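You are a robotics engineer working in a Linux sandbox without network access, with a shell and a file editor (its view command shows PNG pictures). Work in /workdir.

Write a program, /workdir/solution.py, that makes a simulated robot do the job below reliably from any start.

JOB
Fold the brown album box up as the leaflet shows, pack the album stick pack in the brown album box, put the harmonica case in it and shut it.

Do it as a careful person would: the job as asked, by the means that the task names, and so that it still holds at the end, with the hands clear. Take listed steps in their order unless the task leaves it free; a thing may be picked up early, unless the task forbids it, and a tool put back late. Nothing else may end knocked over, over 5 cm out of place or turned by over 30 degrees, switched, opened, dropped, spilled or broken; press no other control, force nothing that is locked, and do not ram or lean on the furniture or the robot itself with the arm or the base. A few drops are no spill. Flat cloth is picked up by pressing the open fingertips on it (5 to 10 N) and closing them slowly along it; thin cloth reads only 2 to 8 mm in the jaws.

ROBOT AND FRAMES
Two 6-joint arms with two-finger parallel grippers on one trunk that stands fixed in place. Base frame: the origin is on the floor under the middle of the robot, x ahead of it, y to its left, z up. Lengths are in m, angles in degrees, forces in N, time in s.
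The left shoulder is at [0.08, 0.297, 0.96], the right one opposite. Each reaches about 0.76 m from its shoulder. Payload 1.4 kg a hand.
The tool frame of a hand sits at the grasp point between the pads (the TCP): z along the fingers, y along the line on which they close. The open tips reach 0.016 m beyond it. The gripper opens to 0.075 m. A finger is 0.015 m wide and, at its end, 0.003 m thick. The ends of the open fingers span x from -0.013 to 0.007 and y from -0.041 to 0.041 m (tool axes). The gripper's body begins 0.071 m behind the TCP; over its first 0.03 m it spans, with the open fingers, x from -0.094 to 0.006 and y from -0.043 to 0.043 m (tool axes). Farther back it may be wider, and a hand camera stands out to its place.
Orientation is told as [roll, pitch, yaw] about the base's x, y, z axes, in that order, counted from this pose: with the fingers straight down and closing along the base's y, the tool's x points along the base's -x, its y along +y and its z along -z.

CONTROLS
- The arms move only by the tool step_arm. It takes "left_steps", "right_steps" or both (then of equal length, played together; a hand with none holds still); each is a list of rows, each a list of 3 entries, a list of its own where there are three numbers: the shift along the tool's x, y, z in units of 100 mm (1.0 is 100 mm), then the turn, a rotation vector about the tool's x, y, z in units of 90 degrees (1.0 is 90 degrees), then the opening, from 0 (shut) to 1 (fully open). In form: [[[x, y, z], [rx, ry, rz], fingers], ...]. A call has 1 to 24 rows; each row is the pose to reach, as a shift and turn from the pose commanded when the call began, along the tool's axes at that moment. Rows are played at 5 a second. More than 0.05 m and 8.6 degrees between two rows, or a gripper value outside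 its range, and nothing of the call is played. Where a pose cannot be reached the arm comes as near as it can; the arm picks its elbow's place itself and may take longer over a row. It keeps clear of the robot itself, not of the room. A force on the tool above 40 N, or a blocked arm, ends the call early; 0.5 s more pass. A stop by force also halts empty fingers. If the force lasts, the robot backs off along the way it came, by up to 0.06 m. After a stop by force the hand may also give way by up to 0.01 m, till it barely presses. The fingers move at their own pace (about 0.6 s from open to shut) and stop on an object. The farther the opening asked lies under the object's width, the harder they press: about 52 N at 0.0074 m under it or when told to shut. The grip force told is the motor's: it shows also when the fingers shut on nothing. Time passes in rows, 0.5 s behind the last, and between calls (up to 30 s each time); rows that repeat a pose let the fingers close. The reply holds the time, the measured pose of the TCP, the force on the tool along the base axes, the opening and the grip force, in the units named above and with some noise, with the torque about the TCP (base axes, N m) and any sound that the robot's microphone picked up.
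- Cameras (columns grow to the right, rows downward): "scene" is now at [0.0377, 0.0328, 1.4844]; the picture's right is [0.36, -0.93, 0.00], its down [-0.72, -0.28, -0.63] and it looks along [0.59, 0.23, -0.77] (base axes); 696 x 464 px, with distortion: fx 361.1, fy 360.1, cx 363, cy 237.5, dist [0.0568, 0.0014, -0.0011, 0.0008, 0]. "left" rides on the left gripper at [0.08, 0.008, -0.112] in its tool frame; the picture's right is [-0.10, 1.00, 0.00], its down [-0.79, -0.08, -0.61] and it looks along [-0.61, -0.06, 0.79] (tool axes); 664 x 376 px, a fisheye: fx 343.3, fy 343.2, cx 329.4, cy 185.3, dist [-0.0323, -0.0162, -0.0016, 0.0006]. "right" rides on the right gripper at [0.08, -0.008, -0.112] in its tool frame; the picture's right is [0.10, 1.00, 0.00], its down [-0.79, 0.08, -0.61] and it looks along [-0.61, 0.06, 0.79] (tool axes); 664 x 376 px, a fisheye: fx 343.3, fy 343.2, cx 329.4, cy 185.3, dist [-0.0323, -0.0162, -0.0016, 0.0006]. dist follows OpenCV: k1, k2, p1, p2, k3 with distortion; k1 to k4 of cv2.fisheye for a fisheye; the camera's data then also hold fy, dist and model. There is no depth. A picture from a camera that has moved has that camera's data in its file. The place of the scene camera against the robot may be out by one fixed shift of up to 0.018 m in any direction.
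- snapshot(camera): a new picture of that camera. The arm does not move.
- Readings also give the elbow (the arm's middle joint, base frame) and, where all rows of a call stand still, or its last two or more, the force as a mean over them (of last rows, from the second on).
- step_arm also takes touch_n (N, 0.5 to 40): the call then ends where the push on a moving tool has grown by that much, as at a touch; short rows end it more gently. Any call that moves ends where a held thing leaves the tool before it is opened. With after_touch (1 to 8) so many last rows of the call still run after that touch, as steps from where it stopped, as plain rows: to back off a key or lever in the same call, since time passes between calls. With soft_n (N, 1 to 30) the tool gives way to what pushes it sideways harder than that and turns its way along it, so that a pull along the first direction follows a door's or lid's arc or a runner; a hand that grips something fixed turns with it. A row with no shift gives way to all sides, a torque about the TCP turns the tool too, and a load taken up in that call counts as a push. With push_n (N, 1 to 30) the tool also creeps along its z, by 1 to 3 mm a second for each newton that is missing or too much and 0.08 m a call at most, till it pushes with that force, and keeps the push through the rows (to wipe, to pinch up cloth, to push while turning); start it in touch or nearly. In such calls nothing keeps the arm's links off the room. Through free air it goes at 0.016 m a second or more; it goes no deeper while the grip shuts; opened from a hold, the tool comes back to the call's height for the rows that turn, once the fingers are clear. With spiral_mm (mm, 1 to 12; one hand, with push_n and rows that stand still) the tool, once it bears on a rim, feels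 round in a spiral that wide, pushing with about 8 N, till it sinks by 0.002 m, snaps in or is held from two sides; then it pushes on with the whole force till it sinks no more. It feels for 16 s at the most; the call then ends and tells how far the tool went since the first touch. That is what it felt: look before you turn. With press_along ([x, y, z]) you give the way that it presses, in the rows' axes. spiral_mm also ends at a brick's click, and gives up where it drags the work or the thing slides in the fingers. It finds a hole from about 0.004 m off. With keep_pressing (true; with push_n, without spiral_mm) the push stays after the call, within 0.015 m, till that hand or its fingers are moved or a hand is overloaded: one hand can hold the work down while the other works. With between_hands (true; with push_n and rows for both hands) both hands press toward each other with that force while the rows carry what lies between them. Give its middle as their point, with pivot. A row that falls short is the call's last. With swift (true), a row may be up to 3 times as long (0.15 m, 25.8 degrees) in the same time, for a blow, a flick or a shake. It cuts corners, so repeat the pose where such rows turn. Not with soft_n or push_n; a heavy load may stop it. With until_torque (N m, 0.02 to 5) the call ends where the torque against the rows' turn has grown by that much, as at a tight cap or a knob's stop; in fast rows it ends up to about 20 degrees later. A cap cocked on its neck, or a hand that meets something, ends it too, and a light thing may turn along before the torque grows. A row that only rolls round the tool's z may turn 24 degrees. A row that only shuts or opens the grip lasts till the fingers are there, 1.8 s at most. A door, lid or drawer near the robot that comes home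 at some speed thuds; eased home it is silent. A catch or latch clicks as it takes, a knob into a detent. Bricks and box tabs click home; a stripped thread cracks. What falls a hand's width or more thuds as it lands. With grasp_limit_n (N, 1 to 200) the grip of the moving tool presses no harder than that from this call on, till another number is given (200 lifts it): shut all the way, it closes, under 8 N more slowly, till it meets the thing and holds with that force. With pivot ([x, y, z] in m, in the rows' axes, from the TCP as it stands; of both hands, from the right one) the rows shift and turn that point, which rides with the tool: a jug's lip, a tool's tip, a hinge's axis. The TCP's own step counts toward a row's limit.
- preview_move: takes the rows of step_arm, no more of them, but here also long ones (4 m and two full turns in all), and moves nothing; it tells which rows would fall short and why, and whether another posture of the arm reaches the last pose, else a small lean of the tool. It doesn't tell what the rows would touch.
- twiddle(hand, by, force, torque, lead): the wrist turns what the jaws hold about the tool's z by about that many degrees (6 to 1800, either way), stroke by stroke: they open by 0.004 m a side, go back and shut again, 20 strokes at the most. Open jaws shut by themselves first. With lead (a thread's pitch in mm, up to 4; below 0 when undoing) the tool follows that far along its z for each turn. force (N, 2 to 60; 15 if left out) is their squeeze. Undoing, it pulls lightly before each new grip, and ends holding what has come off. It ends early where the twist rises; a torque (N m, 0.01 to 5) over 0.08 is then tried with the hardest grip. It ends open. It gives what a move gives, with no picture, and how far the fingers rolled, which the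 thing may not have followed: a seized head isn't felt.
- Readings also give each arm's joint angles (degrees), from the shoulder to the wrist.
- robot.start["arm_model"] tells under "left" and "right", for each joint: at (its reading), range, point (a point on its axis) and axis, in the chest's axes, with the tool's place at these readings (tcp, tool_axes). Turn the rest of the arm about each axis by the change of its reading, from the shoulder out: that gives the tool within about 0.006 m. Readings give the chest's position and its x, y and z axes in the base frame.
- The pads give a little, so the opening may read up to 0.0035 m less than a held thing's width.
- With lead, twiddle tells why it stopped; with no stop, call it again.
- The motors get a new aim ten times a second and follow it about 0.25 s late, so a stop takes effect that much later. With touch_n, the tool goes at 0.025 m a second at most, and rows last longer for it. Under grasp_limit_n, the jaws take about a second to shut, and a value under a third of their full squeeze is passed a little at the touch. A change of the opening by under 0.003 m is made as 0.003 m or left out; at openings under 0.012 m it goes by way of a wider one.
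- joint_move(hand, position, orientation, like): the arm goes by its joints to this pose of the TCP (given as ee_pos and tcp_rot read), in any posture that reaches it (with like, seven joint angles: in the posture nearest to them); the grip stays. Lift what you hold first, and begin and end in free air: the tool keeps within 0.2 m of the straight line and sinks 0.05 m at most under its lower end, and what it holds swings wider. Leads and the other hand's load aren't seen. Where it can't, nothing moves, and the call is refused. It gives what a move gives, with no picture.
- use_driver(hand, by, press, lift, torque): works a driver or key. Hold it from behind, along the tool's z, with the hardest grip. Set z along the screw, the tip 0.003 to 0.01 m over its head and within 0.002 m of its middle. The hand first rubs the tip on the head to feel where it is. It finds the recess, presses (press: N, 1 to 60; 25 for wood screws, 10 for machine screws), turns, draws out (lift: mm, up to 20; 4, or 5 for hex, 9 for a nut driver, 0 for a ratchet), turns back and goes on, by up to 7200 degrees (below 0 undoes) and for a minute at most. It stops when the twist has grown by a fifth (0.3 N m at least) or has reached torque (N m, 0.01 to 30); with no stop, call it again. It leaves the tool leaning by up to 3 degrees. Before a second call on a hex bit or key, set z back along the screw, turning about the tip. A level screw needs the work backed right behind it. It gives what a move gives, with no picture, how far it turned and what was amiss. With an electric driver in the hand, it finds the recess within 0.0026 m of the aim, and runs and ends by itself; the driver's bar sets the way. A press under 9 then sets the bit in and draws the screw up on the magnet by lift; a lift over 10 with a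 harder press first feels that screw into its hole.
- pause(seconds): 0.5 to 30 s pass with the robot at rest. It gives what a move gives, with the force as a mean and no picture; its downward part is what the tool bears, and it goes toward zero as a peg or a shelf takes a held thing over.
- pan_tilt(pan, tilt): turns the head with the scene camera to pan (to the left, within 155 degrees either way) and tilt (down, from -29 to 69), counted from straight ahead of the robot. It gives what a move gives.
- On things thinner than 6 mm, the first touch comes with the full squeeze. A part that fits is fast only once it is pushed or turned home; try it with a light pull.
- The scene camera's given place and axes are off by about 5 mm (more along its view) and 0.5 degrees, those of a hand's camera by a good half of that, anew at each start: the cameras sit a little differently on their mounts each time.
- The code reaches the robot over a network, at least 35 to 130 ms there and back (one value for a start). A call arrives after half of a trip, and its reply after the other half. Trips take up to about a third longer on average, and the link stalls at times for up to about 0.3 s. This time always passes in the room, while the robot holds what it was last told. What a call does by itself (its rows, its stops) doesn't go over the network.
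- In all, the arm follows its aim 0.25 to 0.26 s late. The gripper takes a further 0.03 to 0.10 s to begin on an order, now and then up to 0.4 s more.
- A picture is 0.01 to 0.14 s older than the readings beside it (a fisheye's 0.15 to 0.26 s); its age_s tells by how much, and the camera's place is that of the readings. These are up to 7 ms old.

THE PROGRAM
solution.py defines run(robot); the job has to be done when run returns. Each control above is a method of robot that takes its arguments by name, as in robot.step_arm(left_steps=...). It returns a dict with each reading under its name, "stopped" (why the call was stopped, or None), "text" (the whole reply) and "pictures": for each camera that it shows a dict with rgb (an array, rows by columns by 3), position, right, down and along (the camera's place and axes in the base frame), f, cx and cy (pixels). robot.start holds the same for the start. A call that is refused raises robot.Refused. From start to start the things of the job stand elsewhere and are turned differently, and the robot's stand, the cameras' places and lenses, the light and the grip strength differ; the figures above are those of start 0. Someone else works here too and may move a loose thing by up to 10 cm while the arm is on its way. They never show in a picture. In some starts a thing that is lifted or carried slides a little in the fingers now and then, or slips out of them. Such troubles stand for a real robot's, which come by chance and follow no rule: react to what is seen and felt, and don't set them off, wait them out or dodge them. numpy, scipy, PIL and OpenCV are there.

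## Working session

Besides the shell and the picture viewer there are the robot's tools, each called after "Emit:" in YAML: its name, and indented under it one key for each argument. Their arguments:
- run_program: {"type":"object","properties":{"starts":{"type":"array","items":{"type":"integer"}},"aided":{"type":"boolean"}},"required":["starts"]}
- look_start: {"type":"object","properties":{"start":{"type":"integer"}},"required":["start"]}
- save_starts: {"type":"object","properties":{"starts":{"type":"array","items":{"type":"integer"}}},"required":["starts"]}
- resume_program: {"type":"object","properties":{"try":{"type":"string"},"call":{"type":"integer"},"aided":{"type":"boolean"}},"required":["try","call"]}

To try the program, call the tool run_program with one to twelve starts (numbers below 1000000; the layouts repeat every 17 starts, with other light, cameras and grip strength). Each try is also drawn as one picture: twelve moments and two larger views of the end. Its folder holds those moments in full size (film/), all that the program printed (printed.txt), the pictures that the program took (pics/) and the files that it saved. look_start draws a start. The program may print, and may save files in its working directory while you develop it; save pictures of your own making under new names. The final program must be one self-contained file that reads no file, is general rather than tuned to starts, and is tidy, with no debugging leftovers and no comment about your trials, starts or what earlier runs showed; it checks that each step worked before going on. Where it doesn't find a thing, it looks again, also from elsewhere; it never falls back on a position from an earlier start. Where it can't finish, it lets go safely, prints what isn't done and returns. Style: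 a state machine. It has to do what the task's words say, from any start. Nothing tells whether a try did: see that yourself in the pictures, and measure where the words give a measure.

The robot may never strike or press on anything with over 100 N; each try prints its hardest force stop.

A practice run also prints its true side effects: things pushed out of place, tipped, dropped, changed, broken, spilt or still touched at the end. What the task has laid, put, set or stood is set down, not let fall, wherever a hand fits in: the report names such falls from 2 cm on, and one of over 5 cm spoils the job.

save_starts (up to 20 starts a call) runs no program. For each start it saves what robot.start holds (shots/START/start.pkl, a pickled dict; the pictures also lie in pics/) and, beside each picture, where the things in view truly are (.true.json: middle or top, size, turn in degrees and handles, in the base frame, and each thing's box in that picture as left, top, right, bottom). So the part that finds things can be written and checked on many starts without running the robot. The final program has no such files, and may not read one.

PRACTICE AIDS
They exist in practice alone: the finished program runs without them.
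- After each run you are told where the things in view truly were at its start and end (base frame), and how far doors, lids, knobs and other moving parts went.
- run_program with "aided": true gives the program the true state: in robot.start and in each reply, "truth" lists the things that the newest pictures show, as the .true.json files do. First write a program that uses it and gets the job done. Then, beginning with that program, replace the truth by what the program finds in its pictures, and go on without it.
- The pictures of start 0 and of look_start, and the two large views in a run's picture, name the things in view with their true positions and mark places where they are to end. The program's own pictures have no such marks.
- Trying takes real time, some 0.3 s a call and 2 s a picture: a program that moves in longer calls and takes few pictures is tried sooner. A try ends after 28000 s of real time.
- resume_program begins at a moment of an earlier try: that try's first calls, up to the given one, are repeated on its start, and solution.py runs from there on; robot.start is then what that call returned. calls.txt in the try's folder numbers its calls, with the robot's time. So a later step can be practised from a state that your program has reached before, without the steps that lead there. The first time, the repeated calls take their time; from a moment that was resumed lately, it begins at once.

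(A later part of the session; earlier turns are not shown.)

```bash
cd /workdir/dev && cat > e1.py <<'E'
def run(robot):
    print(robot.start.keys())
    n=unit([-0.265,0,0.193]); up=unit([0.193,0,0.265]); C=np.array([0.787,0.233,0.873])
    first=True
    for (u,v) in [(0.13,0.06),(0.0,0.06),(-0.13,0.06),(-0.13,-0.02),(0,-0.02),(0.13,-0.02)]:
        tgt=C+up*v+np.array([0,u,0])
        rpy=[0,-25,0]; R=rpy2R(rpy)
        cam=tgt+n*0.2
        p=cam-R@np.array([0.08,0.008,-0.112])
        try:
            r=robot.joint_move(hand='left',position=p.tolist(),orientation=rpy)
            print(p,r['text'])
            r=robot.snapshot(camera='left')
        except robot.Refused as e: print(e)
    print(r['text'])
    r=robot.preview_move(left_steps=[[[0,0,-1],[0,0,0],1],[[0,-5,-1],[0,0,0],1]])
    print(r['text'])
    r=robot.step_arm(left_steps=[[[0,0,-0.3],[0,0,0],1]]*3)
    print(r['text'],r['pictures'].keys(),r.keys())
E
cat base0.py e1.py > ../solution.py
```

```text
(no output)
```

Emit:
run_program:
  starts: [6]
  aided: true

```text
start 6: the program crashed; ended at 0 s after 6 calls; force stops 0; side effects: none; picture: runs/003_start6/film.png
truly, at the start (base frame, m): brown album box middle [0.461, 0.149, 0.741], turned -7.0 degrees; album stick pack middle [0.399, -0.164, 0.749], turned -86.0 degrees; brown album box inside top [0.461, 0.151, 0.743], turned -7.0 degrees; harmonica case middle [0.554, -0.102, 0.751], turned -162.0 degrees; brown album box left lid wing middle [0.376, 0.371, 0.741], turned to 0.0 degrees (shut 90.0, open 0.0); brown album box left back ear middle [0.353, 0.269, 0.741], turned to 0.0 degrees (shut 90.0, open 0.0); brown album box lid flap middle [0.497, 0.451, 0.741], turned to 0.0 degrees (shut 90.0, open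 0.0); brown album box lid middle [0.486, 0.355, 0.741], turned to 0.0 degrees (shut 90.0, open 0.0); brown album box back wall middle [0.474, 0.255, 0.741], turned to -0.0 degrees (shut 90.0, open 0.0); brown album box left side middle [0.341, 0.164, 0.741], turned to 0.0 degrees (shut 90.0, open 0.0)
truly, at the end (base frame, m): brown album box middle [0.461, 0.149, 0.741], turned -7.0 degrees; album stick pack middle [0.399, -0.164, 0.749], turned -86.0 degrees; brown album box inside top [0.461, 0.151, 0.743], turned -7.0 degrees; harmonica case middle [0.554, -0.102, 0.751], turned -162.0 degrees; brown album box left lid wing middle [0.376, 0.371, 0.741], turned to 0.0 degrees (shut 90.0, open 0.0); brown album box left back ear middle [0.353, 0.269, 0.741], turned to 0.0 degrees (shut 90.0, open 0.0); brown album box lid flap middle [0.497, 0.451, 0.741], turned to 0.0 degrees (shut 90.0, open 0.0); brown album box lid middle [0.486, 0.355, 0.741], turned to 0.0 degrees (shut 90.0, open 0.0); brown album box back wall middle [0.474, 0.255, 0.741], turned to -0.0 degrees (shut 90.0, open 0.0); brown album box left side middle [0.341, 0.164, 0.741], turned to 0.0 degrees (shut 90.0, open 0.0)
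truly, parts that move: brown album box left lid wing turns from 90 (shut) to 0 (open) degrees: 0 at the start, 0 to 0 on the way, 0 at the end; brown album box left back ear turns from 90 (shut) to 0 (open) degrees: 0 at the start, 0 to 0 on the way, 0 at the end; brown album box lid flap turns from 90 (shut) to 0 (open) degrees: 0 at the start, 0 to 0 on the way, 0 at the end; brown album box lid turns from 90 (shut) to 0 (open) degrees: 0 at the start, 0 to 0 on the way, 0 at the end; brown album box back wall turns from 90 (shut) to 0 (open) degrees: -0 at the start, -0 to -0 on the way, -0 at the end; brown album box left side turns from 90 (shut) to 0 (open) degrees: 0 at the start, 0 to 0 on the way, 0 at the end
dict_keys(['stopped', 'text', 'time', 'left_ee_pos', 'left_tcp_rot', 'left_contact_force', 'left_wrist_torque', 'left_gripper_width', 'left_grip_force', 'left_joint angles', 'left_elbow', 'right_ee_pos', 'right_tcp_rot', 'right_contact_force', 'right_wrist_torque', 'right_gripper_width', 'right_grip_force', 'right_joint angles', 'right_elbow', 'chest position', 'chest axes', 'head pan, tilt', 'truth', 'pictures', 'arm_model'])
it found no way there; nothing moved
it found no way there; nothing moved
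it found no way there; nothing moved
it found no way there; nothing moved
it found no way there; nothing moved
it found no way there; nothing moved
Traceback (most recent call last):
  File "solution.py", line 44, in run
    print(r['text'])
          ^
UnboundLocalError: cannot access local variable 'r' where it is not associated with a value
```

```bash
cd /workdir/dev && cat > /tmp/a.py <<'E'
import sys; sys.path.insert(0,'/workdir/dev')
from base0 import *
import pickle
np.set_printoptions(precision=4,suppress=True)
for s in [0,6,9]:
  d=pickle.load(open(f'/workdir/shots/{s}/start.pkl','rb'))
  for h in ['left','right']:
    m=d['arm_model'][h]
    at=np.array(m['at']); P=np.array(m['point']); A=np.array(m['axis']); tcp=np.array(m['tcp']); T=np.array(m['tool_axes']).T
    q=np.array([0,0,0,90,0,90,0.])
    R=np.eye(3); t=np.zeros(3); PP=[];AA=[]
    for i in range(7):
        PP.append(R@P[i]+t); AA.append(R@A[i])
        if i==2: continue
        Ri=Rot.from_rotvec(unit(A[i])*np.radians(q[i]-at[i])).as_matrix()
        t=t+R@(P[i]-Ri@P[i]); R=R@Ri
    print(s,h); print(np.c_[PP,AA]); print(R@tcp+t); print(R@T)
E
python3 /tmp/a.py
```

```text
0 left
[[ 0.06    0.3    -0.0409  0.      0.     -1.    ]
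 [ 0.08    0.3     0.      0.0001  1.      0.    ]
 [ 0.08    0.3     0.      0.      0.      0.    ]
 [ 0.08    0.3     0.264   0.0001  1.     -0.    ]
 [ 0.325   0.3     0.324   0.0001  1.     -0.    ]
 [ 0.3989  0.3     0.3634  0.0001 -0.      1.    ]
 [ 0.4343  0.3     0.324  -1.      0.      0.0001]]
[0.5653 0.3    0.28  ]
[[-0.0001 -0.      1.    ]
 [-0.      1.     -0.    ]
 [-1.     -0.0001 -0.0001]]
0 right
[[ 0.06   -0.3    -0.0409  0.      0.      1.    ]
 [ 0.08   -0.2999  0.     -0.      1.      0.    ]
 [ 0.08   -0.2999  0.      0.      0.      0.    ]
 [ 0.08   -0.3     0.264  -0.      1.      0.    ]
 [ 0.325  -0.2999  0.324  -0.      1.      0.    ]
 [ 0.399  -0.2999  0.3635  0.0001 -0.0001 -1.    ]
 [ 0.4343 -0.3     0.324   1.      0.0001 -0.    ]]
[ 0.5654 -0.3     0.28  ]
[[ 0.0001 -0.0001  1.    ]
 [ 0.      1.      0.0001]
 [-1.      0.     -0.    ]]
6 left
[[ 0.06    0.3    -0.0409  0.      0.     -1.    ]
 [ 0.0801  0.3     0.      0.      1.      0.    ]
 [ 0.0801  0.3     0.      0.      0.      0.    ]
 [ 0.0801  0.3     0.264   0.      1.     -0.    ]
 [ 0.325   0.2999  0.3239  0.      1.      0.    ]
 [ 0.399   0.3     0.3635  0.     -0.      1.    ]
 [ 0.4343  0.3     0.324  -1.      0.      0.    ]]
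[0.5653 0.3    0.28  ]
[[-0.      0.0001  1.    ]
 [-0.0001  1.     -0.    ]
 [-1.     -0.0001 -0.    ]]
6 right
[[ 0.06   -0.3    -0.0409  0.      0.      1.    ]
 [ 0.08   -0.3     0.      0.      1.      0.    ]
 [ 0.08   -0.3     0.      0.      0.      0.    ]
 [ 0.08   -0.3     0.264   0.      1.      0.    ]
 [ 0.325  -0.2999  0.324   0.      1.     -0.    ]
 [ 0.3991 -0.3     0.3636 -0.0001  0.     -1.    ]
 [ 0.4343 -0.3     0.3241  1.      0.     -0.0001]]
[ 0.5654 -0.3     0.2801]
[[-0.0001 -0.      1.    ]
 [-0.0001  1.      0.    ]
 [-1.     -0.0001 -0.0001]]
9 left
[[ 0.06    0.3    -0.0409  0.      0.     -1.    ]
 [ 0.08    0.2999 -0.     -0.0001  1.      0.    ]
 [ 0.08    0.2999 -0.      0.      0.      0.    ]
 [ 0.08    0.3     0.264  -0.0001  1.     -0.    ]
 [ 0.325   0.3     0.324  -0.0001  1.     -0.    ]
 [ 0.399   0.3     0.3634 -0.0001 -0.      1.    ]
 [ 0.4343  0.3001  0.324  -1.     -0.0002 -0.0002]]
[0.5653 0.3001 0.28  ]
[[ 0.0002 -0.0002  1.    ]
 [ 0.0001  1.      0.0002]
 [-1.      0.      0.0002]]
9 right
[[ 0.06   -0.3    -0.0409  0.      0.      1.    ]
 [ 0.08   -0.2999  0.      0.0001  1.      0.    ]
 [ 0.08   -0.2999  0.      0.      0.      0.    ]
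 [ 0.08   -0.3     0.264   0.0001  1.     -0.    ]
 [ 0.325  -0.3     0.324   0.0001  1.     -0.    ]
 [ 0.399  -0.3001  0.3635  0.0001 -0.     -1.    ]
 [ 0.4343 -0.3001  0.324   1.     -0.0002  0.0001]]
[ 0.5653 -0.3001  0.2801]
[[ 0.0001  0.0001  1.    ]
 [-0.0001  1.     -0.0002]
 [-1.     -0.0001  0.0001]]
```

```bash
cd /workdir/dev && cat >> base0.py <<'E'
BASE={'left':np.array([0.06,0.3,0.96]),'right':np.array([0.06,-0.3,0.96])}
L1=0.264; L2=np.hypot(0.245,0.06); A2=np.degrees(np.arctan2(0.06,0.245))
QLO=np.array([-148,-88,2,-88,2,-118.]); QHI=np.array([148,118,175,88,178,118.])
def ik(hand,p,R):
    """joints (6) or None; sign conventions of the right arm; also points"""
    a=R[:,2]; W2=p-0.1663*a-0.044*R[:,0]; v=W2-BASE[hand]
    q1=np.arctan2(v[1],v[0]); r=np.array([np.cos(q1),np.sin(q1),0]); n=np.array([-np.sin(q1),np.cos(q1),0])
    q6=np.arcsin(np.clip(a@n,-1,1)); ph=np.arctan2(-a[2],a@r)
    d=np.cos(ph)*r-np.sin(ph)*np.array([0,0,1.]); W1=W2-0.074*d
    u=(W1-BASE[hand])@r-0.02; w=W1[2]-0.96; D=np.hypot(u,w)
    slack=L1+L2-D
    Dc=min(D,L1+L2-1e-9)
    e=np.arccos(np.clip((Dc*Dc-L1*L1-L2*L2)/(2*L1*L2),-1,1))
    q2=np.arctan2(u,w)-np.arctan2(L2*np.sin(e),L1+L2*np.cos(e))
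    q4=np.degrees(e)+A2; q2=np.degrees(q2); q5=np.degrees(ph)-(q2+q4-90)
    x0=np.cross(n,d); y0=np.cross(a,x0)
    q7=np.degrees(np.arctan2(R[:,0]@y0,R[:,0]@x0))
    q=np.array([np.degrees(q1),q2,q4,q5,90-np.degrees(q6),q7])
    return q,slack
def margin(hand,p,R):
    q,s=ik(hand,p,R)
    return min(np.min(q-QLO),np.min(QHI-q),s*1000)
E
cat > /tmp/a.py <<'E'
import sys; sys.path.insert(0,'/workdir/dev')
from base0 import *
import pickle
np.set_printoptions(precision=2,suppress=True)
for s in [0,6,9]:
  d=pickle.load(open(f'/workdir/shots/{s}/start.pkl','rb'))
  for h in ['left','right']:
    print(ik(h,np.array(d[h+'_ee_pos']),rpy2R(d[h+'_tcp_rot'])),d[h+'_joint angles'])
E
python3 /tmp/a.py
cat > e1.py <<'E'
def run(robot):
    f=unit([1,1,0]); s=unit([-1,1,0]); Z=np.array([0,0,1.])
    n=unit(-0.265*f+0.193*Z); up=unit(0.193*f+0.265*Z); C=np.array([0.495,0.389,0.873])
    for (u,v) in [(-0.13,0.07),(0.0,0.07),(0.13,0.07),(0.13,-0.02),(0,-0.02),(-0.13,-0.02)]:
        tgt=C+up*v+s*u
        rpy=[0,-30,45]; R=rpy2R(rpy)
        cam=tgt+n*0.21
        p=cam-R@np.array([0.08,0.008,-0.112])
        print(p,ik('left',p,R))
        try:
            r=robot.joint_move(hand='left',position=p.tolist(),orientation=rpy)
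            print(r['left_ee_pos'],r['left_tcp_rot'],r['left_joint angles'],r['left_contact_force'])
            r=robot.snapshot(camera='left')
        except robot.Refused as e: print(e)
    print(r['text'])
    r=robot.preview_move(left_steps=[[[0,0,-1],[0,0,0],1],[[0,-5,-1],[0,0,0],1]])
    print(r['text'])
    r=robot.step_arm(left_steps=[[[0,0,-0.3],[0,0,0],1]]*3)
    print(r['text'],r['pictures'].keys(),r.keys())
E
cat base0.py e1.py > ../solution.py
```

```text
(array([ -9.11,   4.09, 106.61,  68.7 ,  90.61,  -9.02]), np.float64(0.16027519837193394)) [9.2, 4.1, 0.0, 106.6, 68.7, 89.4, 9.0]
(array([-19.45,   6.98, 104.22,  69.67,  91.15, -19.35]), np.float64(0.15256583656910178)) [-19.4, 6.9, 0.0, 104.3, 69.6, 91.2, -19.3]
(array([37.08,  4.93, 92.37, 82.86, 89.38, 36.98]), np.float64(0.11671462752027617)) [-37.1, 4.9, 0.0, 92.4, 82.9, 90.6, -37.0]
(array([-28.99,   5.48,  93.11,  81.05,  91.06, -28.89]), np.float64(0.11883910368308459)) [-28.9, 5.5, 0.0, 93.1, 81.0, 91.0, -28.9]
(array([-16.97,  14.63,  93.94,  70.66,  90.49, -16.97]), np.float64(0.1212117032120677)) [17.0, 14.6, 0.0, 94.0, 70.6, 89.5, 17.0]
(array([-30.19,  24.87,  79.98,  74.03,  89.93, -30.08]), np.float64(0.08377890819558897)) [-30.2, 24.9, 0.0, 80.0, 74.1, 89.9, -30.1]
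```

Emit:
run_program:
  starts: [4]

```text
start 4: the program ran to its end; ended at 7 s after 13 calls; force stops 0; side effects: none; picture: runs/004_start4/film.png
truly, at the start (base frame, m): brown album box middle [0.345, 0.139, 0.741], turned 53.0 degrees; album stick pack middle [0.515, -0.06, 0.749], turned 87.0 degrees; brown album box inside top [0.344, 0.14, 0.743], turned 53.0 degrees; harmonica case middle [0.607, -0.002, 0.751], turned -37.0 degrees; brown album box back wall middle [0.261, 0.204, 0.741], turned to -0.0 degrees (shut 90.0, open 0.0); brown album box right back ear middle [0.334, 0.299, 0.741], turned to 0.0 degrees (shut 90.0, open 0.0); brown album box right side middle [0.419, 0.235, 0.741], turned to 0.0 degrees (shut 90.0, open 0.0); album box leaflet middle [0.495, 0.389, 0.873], turned -45.0 degrees; brown album box lid middle [0.18, 0.265, 0.741], turned to 0.0 degrees (shut 90.0, open 0.0); brown album box right lid wing middle [0.245, 0.355, 0.741], turned to 0.0 degrees (shut 90.0, open 0.0); brown album box front wall middle [0.429, 0.075, 0.741], turned to -0.0 degrees (shut 90.0, open 0.0); brown album box left back ear middle [0.187, 0.107, 0.741], turned to 0.0 degrees (shut 90.0, open 0.0); brown album box right front ear middle [0.504, 0.17, 0.741], turned to -0.0 degrees (shut 90.0, open 0.0); brown album box left side middle [0.271, 0.043, 0.741], turned to 0.0 degrees (shut 90.0, open 0.0); brown album box wall top middle [0.451, 0.058, 0.741], turned to -0.0 degrees (shut 90.0, open 0.0); brown album box left lid wing middle [0.11, 0.179, 0.741], turned to 0.0 degrees (shut 90.0, open 0.0)
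truly, at the end (base frame, m): brown album box middle [0.345, 0.139, 0.741], turned 53.0 degrees; album stick pack middle [0.515, -0.06, 0.749], turned 87.0 degrees; brown album box inside top [0.344, 0.14, 0.743], turned 53.0 degrees; harmonica case middle [0.607, -0.002, 0.751], turned -37.0 degrees; album box leaflet middle [0.495, 0.389, 0.873], turned -45.0 degrees; brown album box right front ear middle [0.504, 0.17, 0.741], turned to -0.0 degrees (shut 90.0, open 0.0); brown album box right side middle [0.419, 0.235, 0.741], turned to 0.0 degrees (shut 90.0, open 0.0); brown album box front wall middle [0.429, 0.075, 0.741], turned to -0.0 degrees (shut 90.0, open 0.0); brown album box wall top middle [0.451, 0.058, 0.741], turned to -0.0 degrees (shut 90.0, open 0.0); brown album box inner wall middle [0.473, 0.041, 0.741], turned to 0.0 degrees (shut 90.0, open 0.0); brown album box right back ear middle [0.334, 0.299, 0.741], turned to 0.0 degrees (shut 90.0, open 0.0); brown album box back wall middle [0.261, 0.204, 0.741], turned to -0.0 degrees (shut 90.0, open 0.0); brown album box right lid wing middle [0.245, 0.355, 0.741], turned to 0.0 degrees (shut 90.0, open 0.0); brown album box left front ear middle [0.357, -0.022, 0.741], turned to -0.0 degrees (shut 90.0, open 0.0); brown album box left side middle [0.271, 0.043, 0.741], turned to 0.0 degrees (shut 90.0, open 0.0); brown album box lid middle [0.18, 0.265, 0.741], turned to 0.0 degrees (shut 90.0, open 0.0)
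truly, parts that move: brown album box back wall turns from 90 (shut) to 0 (open) degrees: -0 at the start, -0 to -0 on the way, -0 at the end; brown album box right back ear turns from 90 (shut) to 0 (open) degrees: 0 at the start, 0 to 0 on the way, 0 at the end; brown album box right side turns from 90 (shut) to 0 (open) degrees: 0 at the start, 0 to 0 on the way, 0 at the end; brown album box lid turns from 90 (shut) to 0 (open) degrees: 0 at the start, 0 to 0 on the way, 0 at the end; brown album box right lid wing turns from 90 (shut) to 0 (open) degrees: 0 at the start, 0 to 0 on the way, 0 at the end; brown album box front wall turns from 90 (shut) to 0 (open) degrees: -0 at the start, -0 to -0 on the way, -0 at the end; brown album box left back ear turns from 90 (shut) to 0 (open) degrees: 0 at the start, 0 to 0 on the way, 0 at the end; brown album box right front ear turns from 90 (shut) to 0 (open) degrees: -0 at the start, -0 to -0 on the way, -0 at the end
6637677386434))
[0.408, 0.4748, 0.9956] [0.4, -29.9, 45.3] [-24.1, 8.9, 0.0, 93.4, 49.6, 100.7, 18.6] [3.9, 0.7, 1.4]
[0.36896266 0.43549671 0.92346864] (array([ 20.50681493,  -0.25554698, 119.89187579,  32.64646585,
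        78.03626698, -21.53152091]), np.float64(0.20588846175666037))
[0.3707, 0.4359, 0.923] [-0.2, -29.4, 44.7] [-20.7, 0.5, 0.0, 119.1, 33.1, 101.4, 21.2] [2.5, 0.2, 0.4]
[0.46088654 0.34357283 0.92346864] (array([  1.81921682,  16.38441677, 100.10762995,  40.67672598,
        69.9920036 , -39.10095235]), np.float64(0.1396673671562521))
[0.4591, 0.3428, 0.9242] [-0.6, -29.9, 44.8] [-2.0, 15.7, 0.0, 100.9, 40.2, 109.3, 38.6] [-2.9, 0.1, -1.6]
[0.55281042 0.25164895 0.92346864] (array([ -9.87012986,  40.74567809,  63.08225656,  57.79425462,
        65.86268225, -50.90832274]), np.float64(0.04705835569251843))
[0.551, 0.2511, 0.9259] [-0.6, -29.7, 44.8] [9.8, 39.8, 0.0, 64.2, 57.2, 113.4, 50.4] [-3.8, 1.1, -0.9]
taken
left hand would fall short: row 2 (row 2: joint 4 at its end (1 is at the shoulder); short by 0.472 m and 0.0 degrees; no clear posture reaches the last pose from here)
time: 6.9
left_ee_pos: [0.5424, 0.2404, 0.9386]
left_tcp_rot: [0.7, -28.9, 44.3]
left_contact_force: [-1.0, -0.7, -0.8]
left_mean force: [-0.74, 0.47, -1.47]
left_wrist_torque: [0.02, -0.01, 0.01]
left_gripper_width: 0.0749
left_grip_force: 0.0
left_joint angles: [11.3, 40.0, 0.0, 60.6, 62.6, 113.9, 52.1]
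left_elbow: [0.2462, 0.263, 1.162]
right_ee_pos: [0.2854, -0.4276, 0.9511]
right_tcp_rot: [0.0, 1.0, -0.2]
right_contact_force: [-0.2, -0.6, 0.2]
right_mean force: [-0.14, -0.2, 0.45]
right_wrist_torque: [0.02, 0.02, 0.01]
right_gripper_width: 0.0749
right_grip_force: 0.0
right_joint angles: [-25.1, 6.9, 0.0, 104.0, 70.0, 90.4, -24.9]
right_elbow: [0.107, -0.3219, 1.222]
left joints allow a turn about the tool's z of: [180.0, -60.0]
chest position: [0.0001, -0.0, 0.96]
chest axes: [[1.0, 0.0, 0.0], [0.0, 1.0, 0.0], [0.0, 0.0, 1.0]]
head pan, tilt: [-2.3, 63.1] dict_keys([]) dict_keys(['stopped', 'text', 'time', 'left_ee_pos', 'left_tcp_rot', 'left_contact_force', 'left_mean force', 'left_wrist_torque', 'left_gripper_width', 'left_grip_force', 'left_joint angles', 'left_elbow', 'right_ee_pos', 'right_tcp_rot', 'right_contact_force', 'right_mean force', 'right_wrist_torque', 'right_gripper_width', 'right_grip_force', 'right_joint angles', 'right_elbow', "left joints allow a turn about the tool's z of", 'chest position', 'chest axes', 'head pan, tilt', 'pictures'])
```

```bash
cd /workdir/runs/004_start4; ls . pics; cat calls.txt | head; python3 -c "
import cv2,glob,numpy as np
fs=sorted(glob.glob('pics/*left.png'))[-6:]
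im=[cv2.rotate(cv2.imread(f),cv2.ROTATE_180) for f in fs]
cv2.imwrite('/tmp/m.png',np.vstack([np.hstack([im[2],im[3]]),np.hstack([im[1],im[4]]),np.hstack([im[0],im[5]])]))"
```

```text
.:
calls.txt
film
film.png
pics
printed.txt
solution.py

pics:
000_left.json
000_left.png
000_right.json
000_right.png
000_scene.json
000_scene.png
003_left.json
003_left.png
005_left.json
005_left.png
007_left.json
007_left.png
009_left.json
009_left.png
012_left.json
012_left.png
1 1.0 s joint_move
2 1.1 s snapshot
3 2.1 s joint_move
4 2.1 s snapshot
5 3.2 s joint_move
6 3.2 s snapshot
7 4.2 s joint_move
8 4.3 s snapshot
9 5.7 s joint_move
10 5.7 s snapshot
```

View /tmp/m.png

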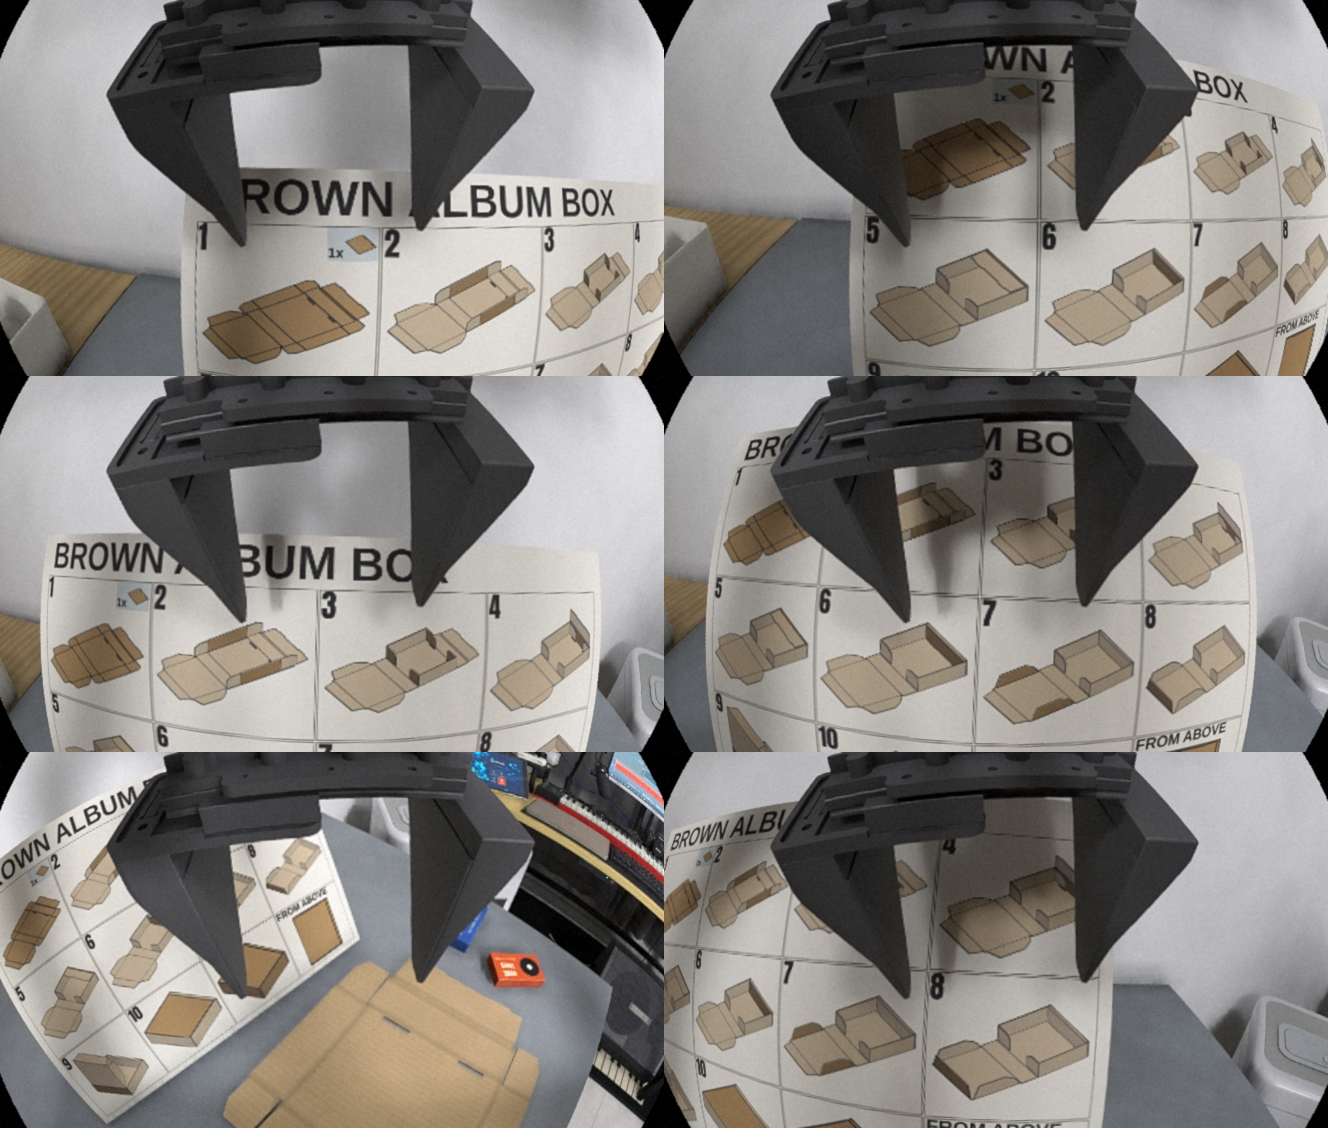

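```bash
cd /workdir/dev && cat > e1.py <<'E'
def run(robot):
    log=open('log.txt','w')
    def P(*a): print(*a,file=log,flush=True)
    f=unit([1,1,0]); s=unit([-1,1,0]); Z=np.array([0,0,1.])
    n=unit(-0.265*f+0.193*Z); up=unit(0.193*f+0.265*Z); C=np.array([0.495,0.389,0.873])
    def jm(h,p,rpy,cams):
        try:
            r=robot.joint_move(hand=h,position=list(p),orientation=rpy)
            r=robot.pause(seconds=0.5)
            P(p,r[h+'_ee_pos'],r[h+'_tcp_rot'],r[h+'_joint angles'],r[h+'_contact_force'])
            for c in cams: robot.snapshot(camera=c)
        except robot.Refused as e: P(e,p,ik(h,np.array(p),rpy2R(rpy)))
    for (u,v) in [(0.14,-0.08),(0.04,-0.08),(-0.07,-0.08)]:
        tgt=C+up*v+s*u
        rpy=[0,-22,45]; R=rpy2R(rpy)
        cam=tgt+n*0.185
        jm('left',cam-R@np.array([0.08,0.008,-0.112]),rpy,['left'])
    # blank from above
    for p in [(0.45,0.08,0.87),(0.36,0.14,0.87),(0.26,0.24,0.9)]:
        jm('left',p,[0,15,-37],['left'])
    jm('left',(0.3,0.45,1.05),[0,0,0],[])
    robot.pan_tilt(pan=0,tilt=45)
    for rpy,p in [([0,-45,0],(0.35,0.03,1.25)),([-90,-45,0],(0.35,0.03,1.2)),([0,0,0],(0.3,0,1.15))]:
        R=rpy2R(rpy)
    zz=np.array([0,1.,0])
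    for x in [unit([1,0,1]),unit([-1,0,1]),unit([-1,0,-1])]:
        R=np.c_[x,np.cross(zz,x),zz]
        jm('right',(0.25,0.08,1.27),R2rpy(R).tolist(),['scene'])
E
cat base0.py e1.py > ../solution.py
```

```text
(no output)
```

Emit:
run_program:
  starts: [4]

```text
start 4: the program ran to its end; ended at 15 s after 23 calls; force stops 0; side effects: none; picture: runs/005_start4/film.png
truly, at the start (base frame, m): brown album box middle [0.345, 0.139, 0.741], turned 53.0 degrees; album stick pack middle [0.515, -0.06, 0.749], turned 87.0 degrees; brown album box inside top [0.344, 0.14, 0.743], turned 53.0 degrees; harmonica case middle [0.607, -0.002, 0.751], turned -37.0 degrees; brown album box back wall middle [0.261, 0.204, 0.741], turned to -0.0 degrees (shut 90.0, open 0.0); brown album box right back ear middle [0.334, 0.299, 0.741], turned to 0.0 degrees (shut 90.0, open 0.0); brown album box right side middle [0.419, 0.235, 0.741], turned to 0.0 degrees (shut 90.0, open 0.0); album box leaflet middle [0.495, 0.389, 0.873], turned -45.0 degrees; brown album box lid middle [0.18, 0.265, 0.741], turned to 0.0 degrees (shut 90.0, open 0.0); brown album box right lid wing middle [0.245, 0.355, 0.741], turned to 0.0 degrees (shut 90.0, open 0.0); brown album box front wall middle [0.429, 0.075, 0.741], turned to -0.0 degrees (shut 90.0, open 0.0); brown album box left back ear middle [0.187, 0.107, 0.741], turned to 0.0 degrees (shut 90.0, open 0.0); brown album box right front ear middle [0.504, 0.17, 0.741], turned to -0.0 degrees (shut 90.0, open 0.0); brown album box left side middle [0.271, 0.043, 0.741], turned to 0.0 degrees (shut 90.0, open 0.0); brown album box wall top middle [0.451, 0.058, 0.741], turned to -0.0 degrees (shut 90.0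, open 0.0); brown album box left lid wing middle [0.11, 0.179, 0.741], turned to 0.0 degrees (shut 90.0, open 0.0)
truly, at the end (base frame, m): brown album box middle [0.345, 0.139, 0.741], turned 53.0 degrees; album stick pack middle [0.515, -0.06, 0.749], turned 87.0 degrees; brown album box inside top [0.344, 0.14, 0.743], turned 53.0 degrees; harmonica case middle [0.607, -0.002, 0.751], turned -37.0 degrees; brown album box back wall middle [0.261, 0.204, 0.741], turned to -0.0 degrees (shut 90.0, open 0.0); brown album box lid middle [0.18, 0.265, 0.741], turned to 0.0 degrees (shut 90.0, open 0.0); brown album box right back ear middle [0.334, 0.299, 0.741], turned to 0.0 degrees (shut 90.0, open 0.0); brown album box right lid wing middle [0.245, 0.355, 0.741], turned to 0.0 degrees (shut 90.0, open 0.0); brown album box left back ear middle [0.187, 0.107, 0.741], turned to 0.0 degrees (shut 90.0, open 0.0); brown album box left lid wing middle [0.11, 0.179, 0.741], turned to 0.0 degrees (shut 90.0, open 0.0); brown album box right side middle [0.419, 0.235, 0.741], turned to 0.0 degrees (shut 90.0, open 0.0); brown album box lid flap middle [0.104, 0.324, 0.741], turned to 0.0 degrees (shut 90.0, open 0.0); brown album box left side middle [0.271, 0.043, 0.741], turned to 0.0 degrees (shut 90.0, open 0.0); brown album box front wall middle [0.429, 0.075, 0.741], turned to -0.0 degrees (shut 90.0, open 0.0); album box leaflet middle [0.495, 0.389, 0.873], turned -45.0 degrees; brown album box right front ear middle [0.504, 0.17, 0.741], turned to -0.0 degrees (shut 90.0, open 0.0)
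truly, parts that move: brown album box back wall turns from 90 (shut) to 0 (open) degrees: -0 at the start, -0 to -0 on the way, -0 at the end; brown album box right back ear turns from 90 (shut) to 0 (open) degrees: 0 at the start, 0 to 0 on the way, 0 at the end; brown album box right side turns from 90 (shut) to 0 (open) degrees: 0 at the start, 0 to 0 on the way, 0 at the end; brown album box lid turns from 90 (shut) to 0 (open) degrees: 0 at the start, 0 to 0 on the way, 0 at the end; brown album box right lid wing turns from 90 (shut) to 0 (open) degrees: 0 at the start, 0 to 0 on the way, 0 at the end; brown album box front wall turns from 90 (shut) to 0 (open) degrees: -0 at the start, -0 to -0 on the way, -0 at the end; brown album box left back ear turns from 90 (shut) to 0 (open) degrees: 0 at the start, 0 to 0 on the way, 0 at the end; brown album box right front ear turns from 90 (shut) to 0 (open) degrees: -0 at the start, -0 to -0 on the way, -0 at the end
```

```bash
cd /workdir/runs/005_start4; ls . pics/*.png; cat log.txt; python3 -c "
import cv2,glob,numpy as np
fs=sorted(glob.glob('pics/*left.png'))[1:]
im=[cv2.rotate(cv2.imread(f),cv2.ROTATE_180) for f in fs]
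cv2.imwrite('/tmp/m.png',np.vstack([np.hstack([im[0],im[3]]),np.hstack([im[1],im[4]]),np.hstack([im[2],im[5]])]))
fs=sorted(glob.glob('pics/*scene.png'))[1:]
if fs: cv2.imwrite('/tmp/m2.png',np.hstack([cv2.imread(f) for f in fs]))
"
```

```text
pics/000_left.png
pics/000_right.png
pics/000_scene.png
pics/003_left.png
pics/006_left.png
pics/010_left.png
pics/014_left.png
pics/018_left.png
pics/025_scene.png

.:
calls.txt
film
film.png
log.txt
pics
printed.txt
solution.py
[0.34473306 0.42540925 0.84336912] [0.3466, 0.4249, 0.8426] [0.0, -21.6, 44.6] [-22.1, 8.1, 0.0, 128.9, 22.9, 98.1, 21.1] [2.5, 0.0, -0.4]
[0.41544374 0.35469857 0.84336912] [0.4143, 0.3535, 0.8447] [-0.6, -22.0, 44.5] [-6.7, 17.4, 0.0, 116.5, 28.1, 102.7, 35.6] [-2.3, 0.4, 0.0]
[0.49322549 0.27691683 0.84336912] [0.4924, 0.2759, 0.8452] [-0.7, -22.0, 44.8] [5.2, 33.0, 0.0, 92.5, 39.3, 106.2, 47.7] [-2.1, 0.3, -0.7]
it found no way there; nothing moved (0.45, 0.08, 0.87) (array([-30.64005606,  76.18149399,  13.76791946, 104.96239505,
        88.3570785 ,   6.14492094]), np.float64(-0.031330750229231485))
(0.36, 0.14, 0.87) [0.36, 0.139, 0.8715] [0.3, 14.3, -37.1] [30.1, 42.1, 0.0, 75.9, 76.1, 92.0, -6.8] [-1.2, 0.6, 0.0]
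(0.26, 0.24, 0.9) [0.259, 0.2379, 0.8996] [-0.7, 15.7, -36.9] [22.7, 13.2, 0.0, 113.5, 68.8, 93.2, -13.7] [0.8, -1.8, 0.2]
it found no way there; nothing moved (0.3, 0.45, 1.05) (array([27.84162607, 13.08778736, 73.81314139, 93.09907125, 90.        ,
       27.84162607]), np.float64(0.06924228403468341))
it found no way there; nothing moved (0.25, 0.08, 1.27) (array([  53.36896401,  -17.30160219,  114.95585376,   -7.65425157,
         53.36896401, -135.        ]), np.float64(0.18842356992162884))
it found no way there; nothing moved (0.25, 0.08, 1.27) (array([ 44.02331465,  -8.30169336, 108.04921486,  -9.7475215 ,
        44.02331465, 135.        ]), np.float64(0.16501076659974967))
(0.25, 0.08, 1.27) [0.2556, 0.0822, 1.2604] [88.2, -44.2, 0.6] [43.9, -5.0, 0.0, 91.7, 5.2, 44.6, 44.4] [-0.1, 0.2, -0.6]Traceback (most recent call last):
  File "<string>", line 5, in <module>
    cv2.imwrite('/tmp/m.png',np.vstack([np.hstack([im[0],im[3]]),np.hstack([im[1],im[4]]),np.hstack([im[2],im[5]])]))
                                                                                                           ~~^^^
IndexError: list index out of range
```

View /tmp/m.png

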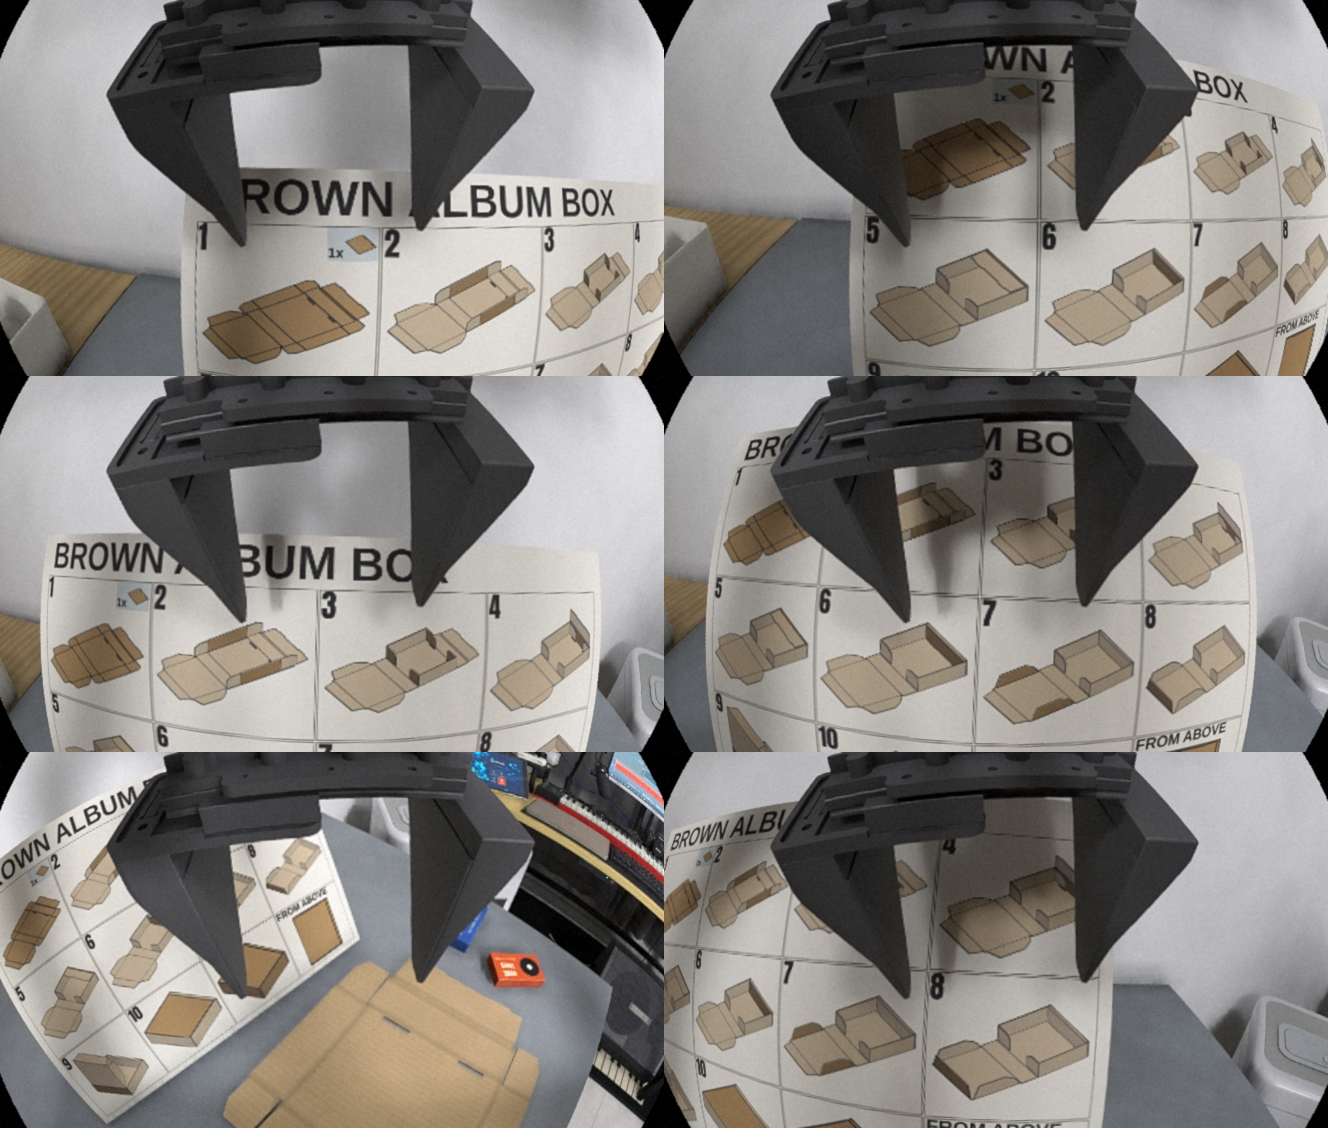

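```bash
cd /workdir/runs/005_start4; python3 -c "
import cv2,glob,numpy as np
fs=sorted(glob.glob('pics/*left.png'))[1:]
im=[cv2.rotate(cv2.imread(f),cv2.ROTATE_180) for f in fs]
z=lambda i:cv2.resize(i[210:376,166:498],None,fx=2,fy=2,interpolation=cv2.INTER_CUBIC)
s=cv2.imread('pics/025_scene.png')[:376,:664]
cv2.imwrite('/tmp/m.png',np.hstack([np.vstack([z(im[0]),z(im[1]),z(im[2]),np.zeros((132,664,3),np.uint8)]),np.vstack([im[3],im[4],s])]))
"
```

```text
(no output)
```

View /tmp/m.png

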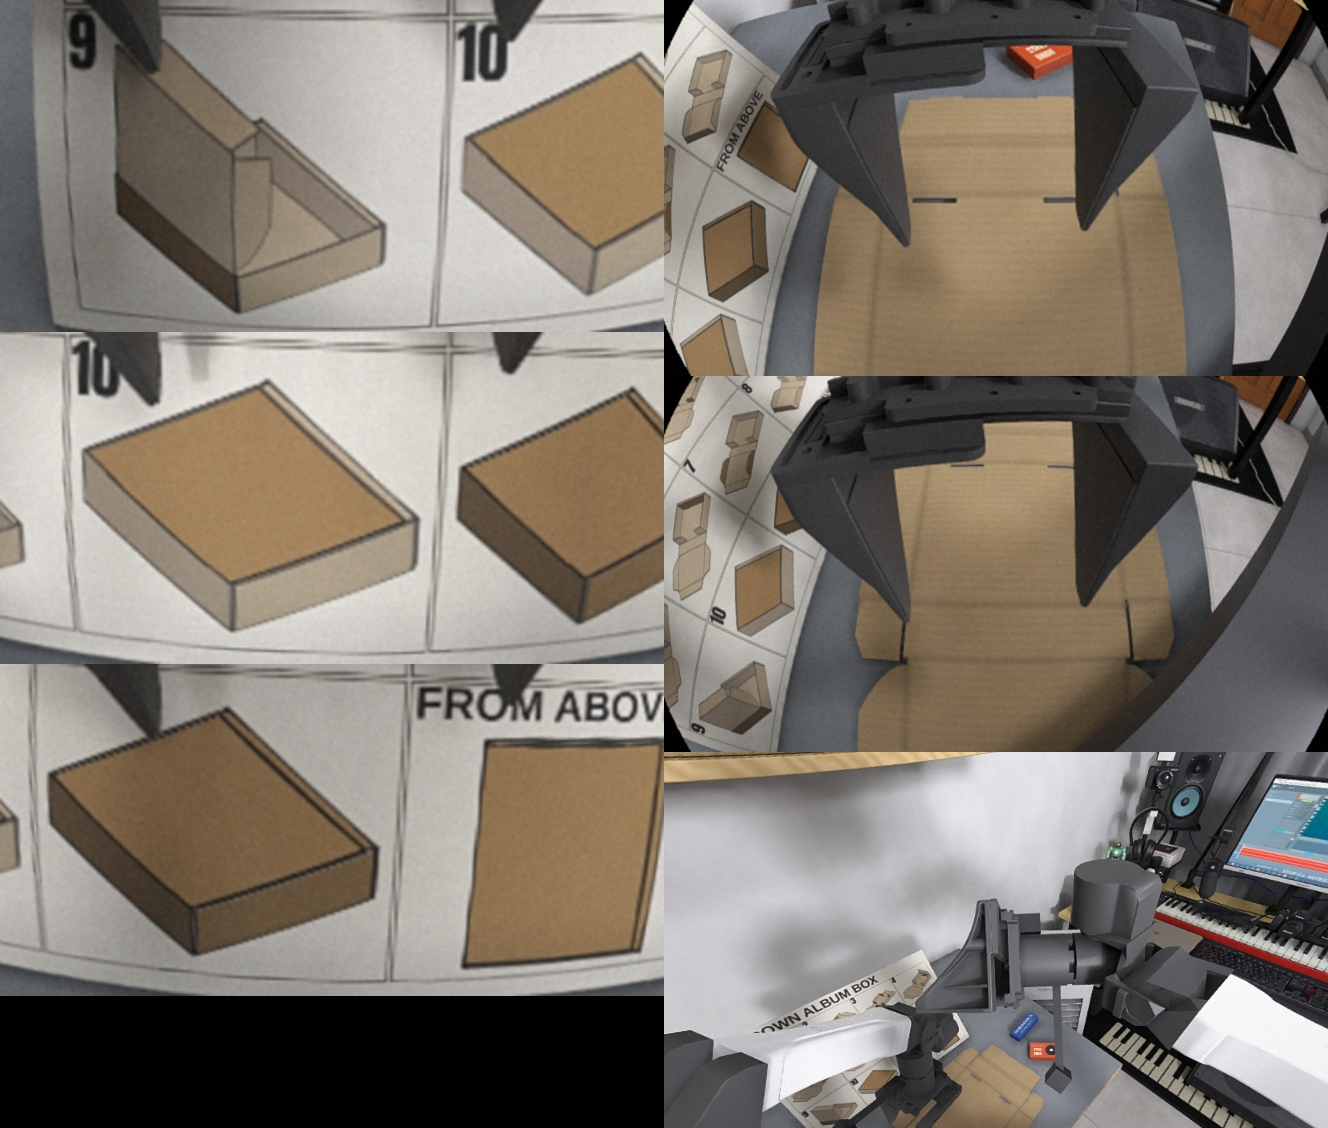

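```bash
cd /workdir/dev; cat > tools.py <<'E'
import sys,json,glob,pickle
sys.path.insert(0,'/workdir/dev')
from base0 import *
np.set_printoptions(precision=3,suppress=True,linewidth=160)
def loadpic(f):
    c=json.load(open(f.replace('.png','.json'))); c['rgb']=cv2.imread(f)[:,:,::-1].copy(); return c
def Rz(a): return Rot.from_euler('z',a,degrees=True).as_matrix()
def ortho(c,ctr,yaw,xr,yr,res,z=0.743):
    xs=np.arange(xr[0],xr[1],res); ys=np.arange(yr[0],yr[1],res)
    Y,X=np.meshgrid(ys,xs[::-1])
    P=np.stack([X,-Y,0*X],-1)@Rz(yaw).T+np.array([ctr[0],ctr[1],z])
    uv=project(c,P).astype(np.float32)
    return cv2.remap(c['rgb'][:,:,::-1],uv[...,0],uv[...,1],cv2.INTER_CUBIC)
E
cat > /tmp/a.py <<'E'
from tools import *
d=pickle.load(open('/workdir/shots/6/start.pkl','rb'))
a=ortho(d['pictures']['scene'],(0.461,0.149),-7,(-0.17,0.17),(-0.36,0.22),0.0005)
c=loadpic('../runs/005_start4/pics/014_left.png')
b=ortho(c,(0.345,0.139),53,(-0.17,0.17),(-0.36,0.22),0.0005)
c=loadpic('../runs/005_start4/pics/018_left.png')
b2=ortho(c,(0.345,0.139),53,(-0.17,0.17),(-0.36,0.22),0.0005)
b[:,:700]=b2[:,:700]
cv2.imwrite('/tmp/m.png',np.vstack([a,b]))
E
PYTHONPATH=. python3 /tmp/a.py
```

```text
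Traceback (most recent call last):
  File "/tmp/a.py", line 1, in <module>
    from tools import *
  File "/workdir/dev/tools.py", line 3, in <module>
    from base0 import *
  File "/workdir/dev/base0.py", line 1, in <module>
    import numpy as np, cv2, json
ModuleNotFoundError: No module named 'cv2'
```

View /tmp/m.png

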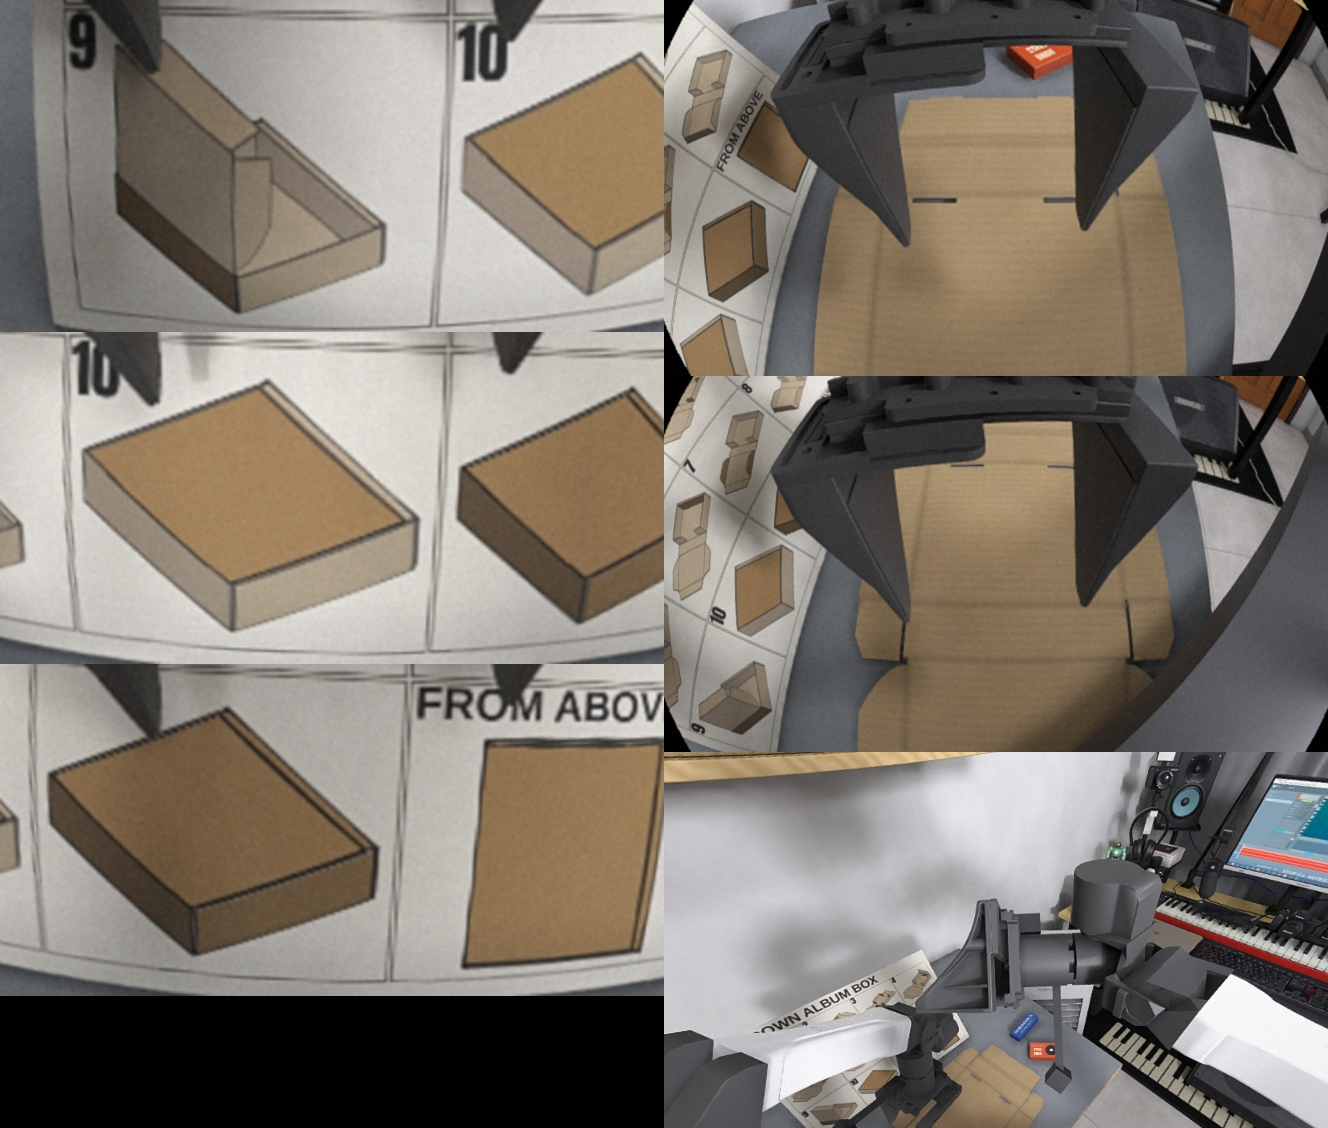

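```bash
cd /workdir/dev; rm -f /tmp/m.png; cp /tmp/a.py t.py; python3 t.py
```

```text
(no output)
```

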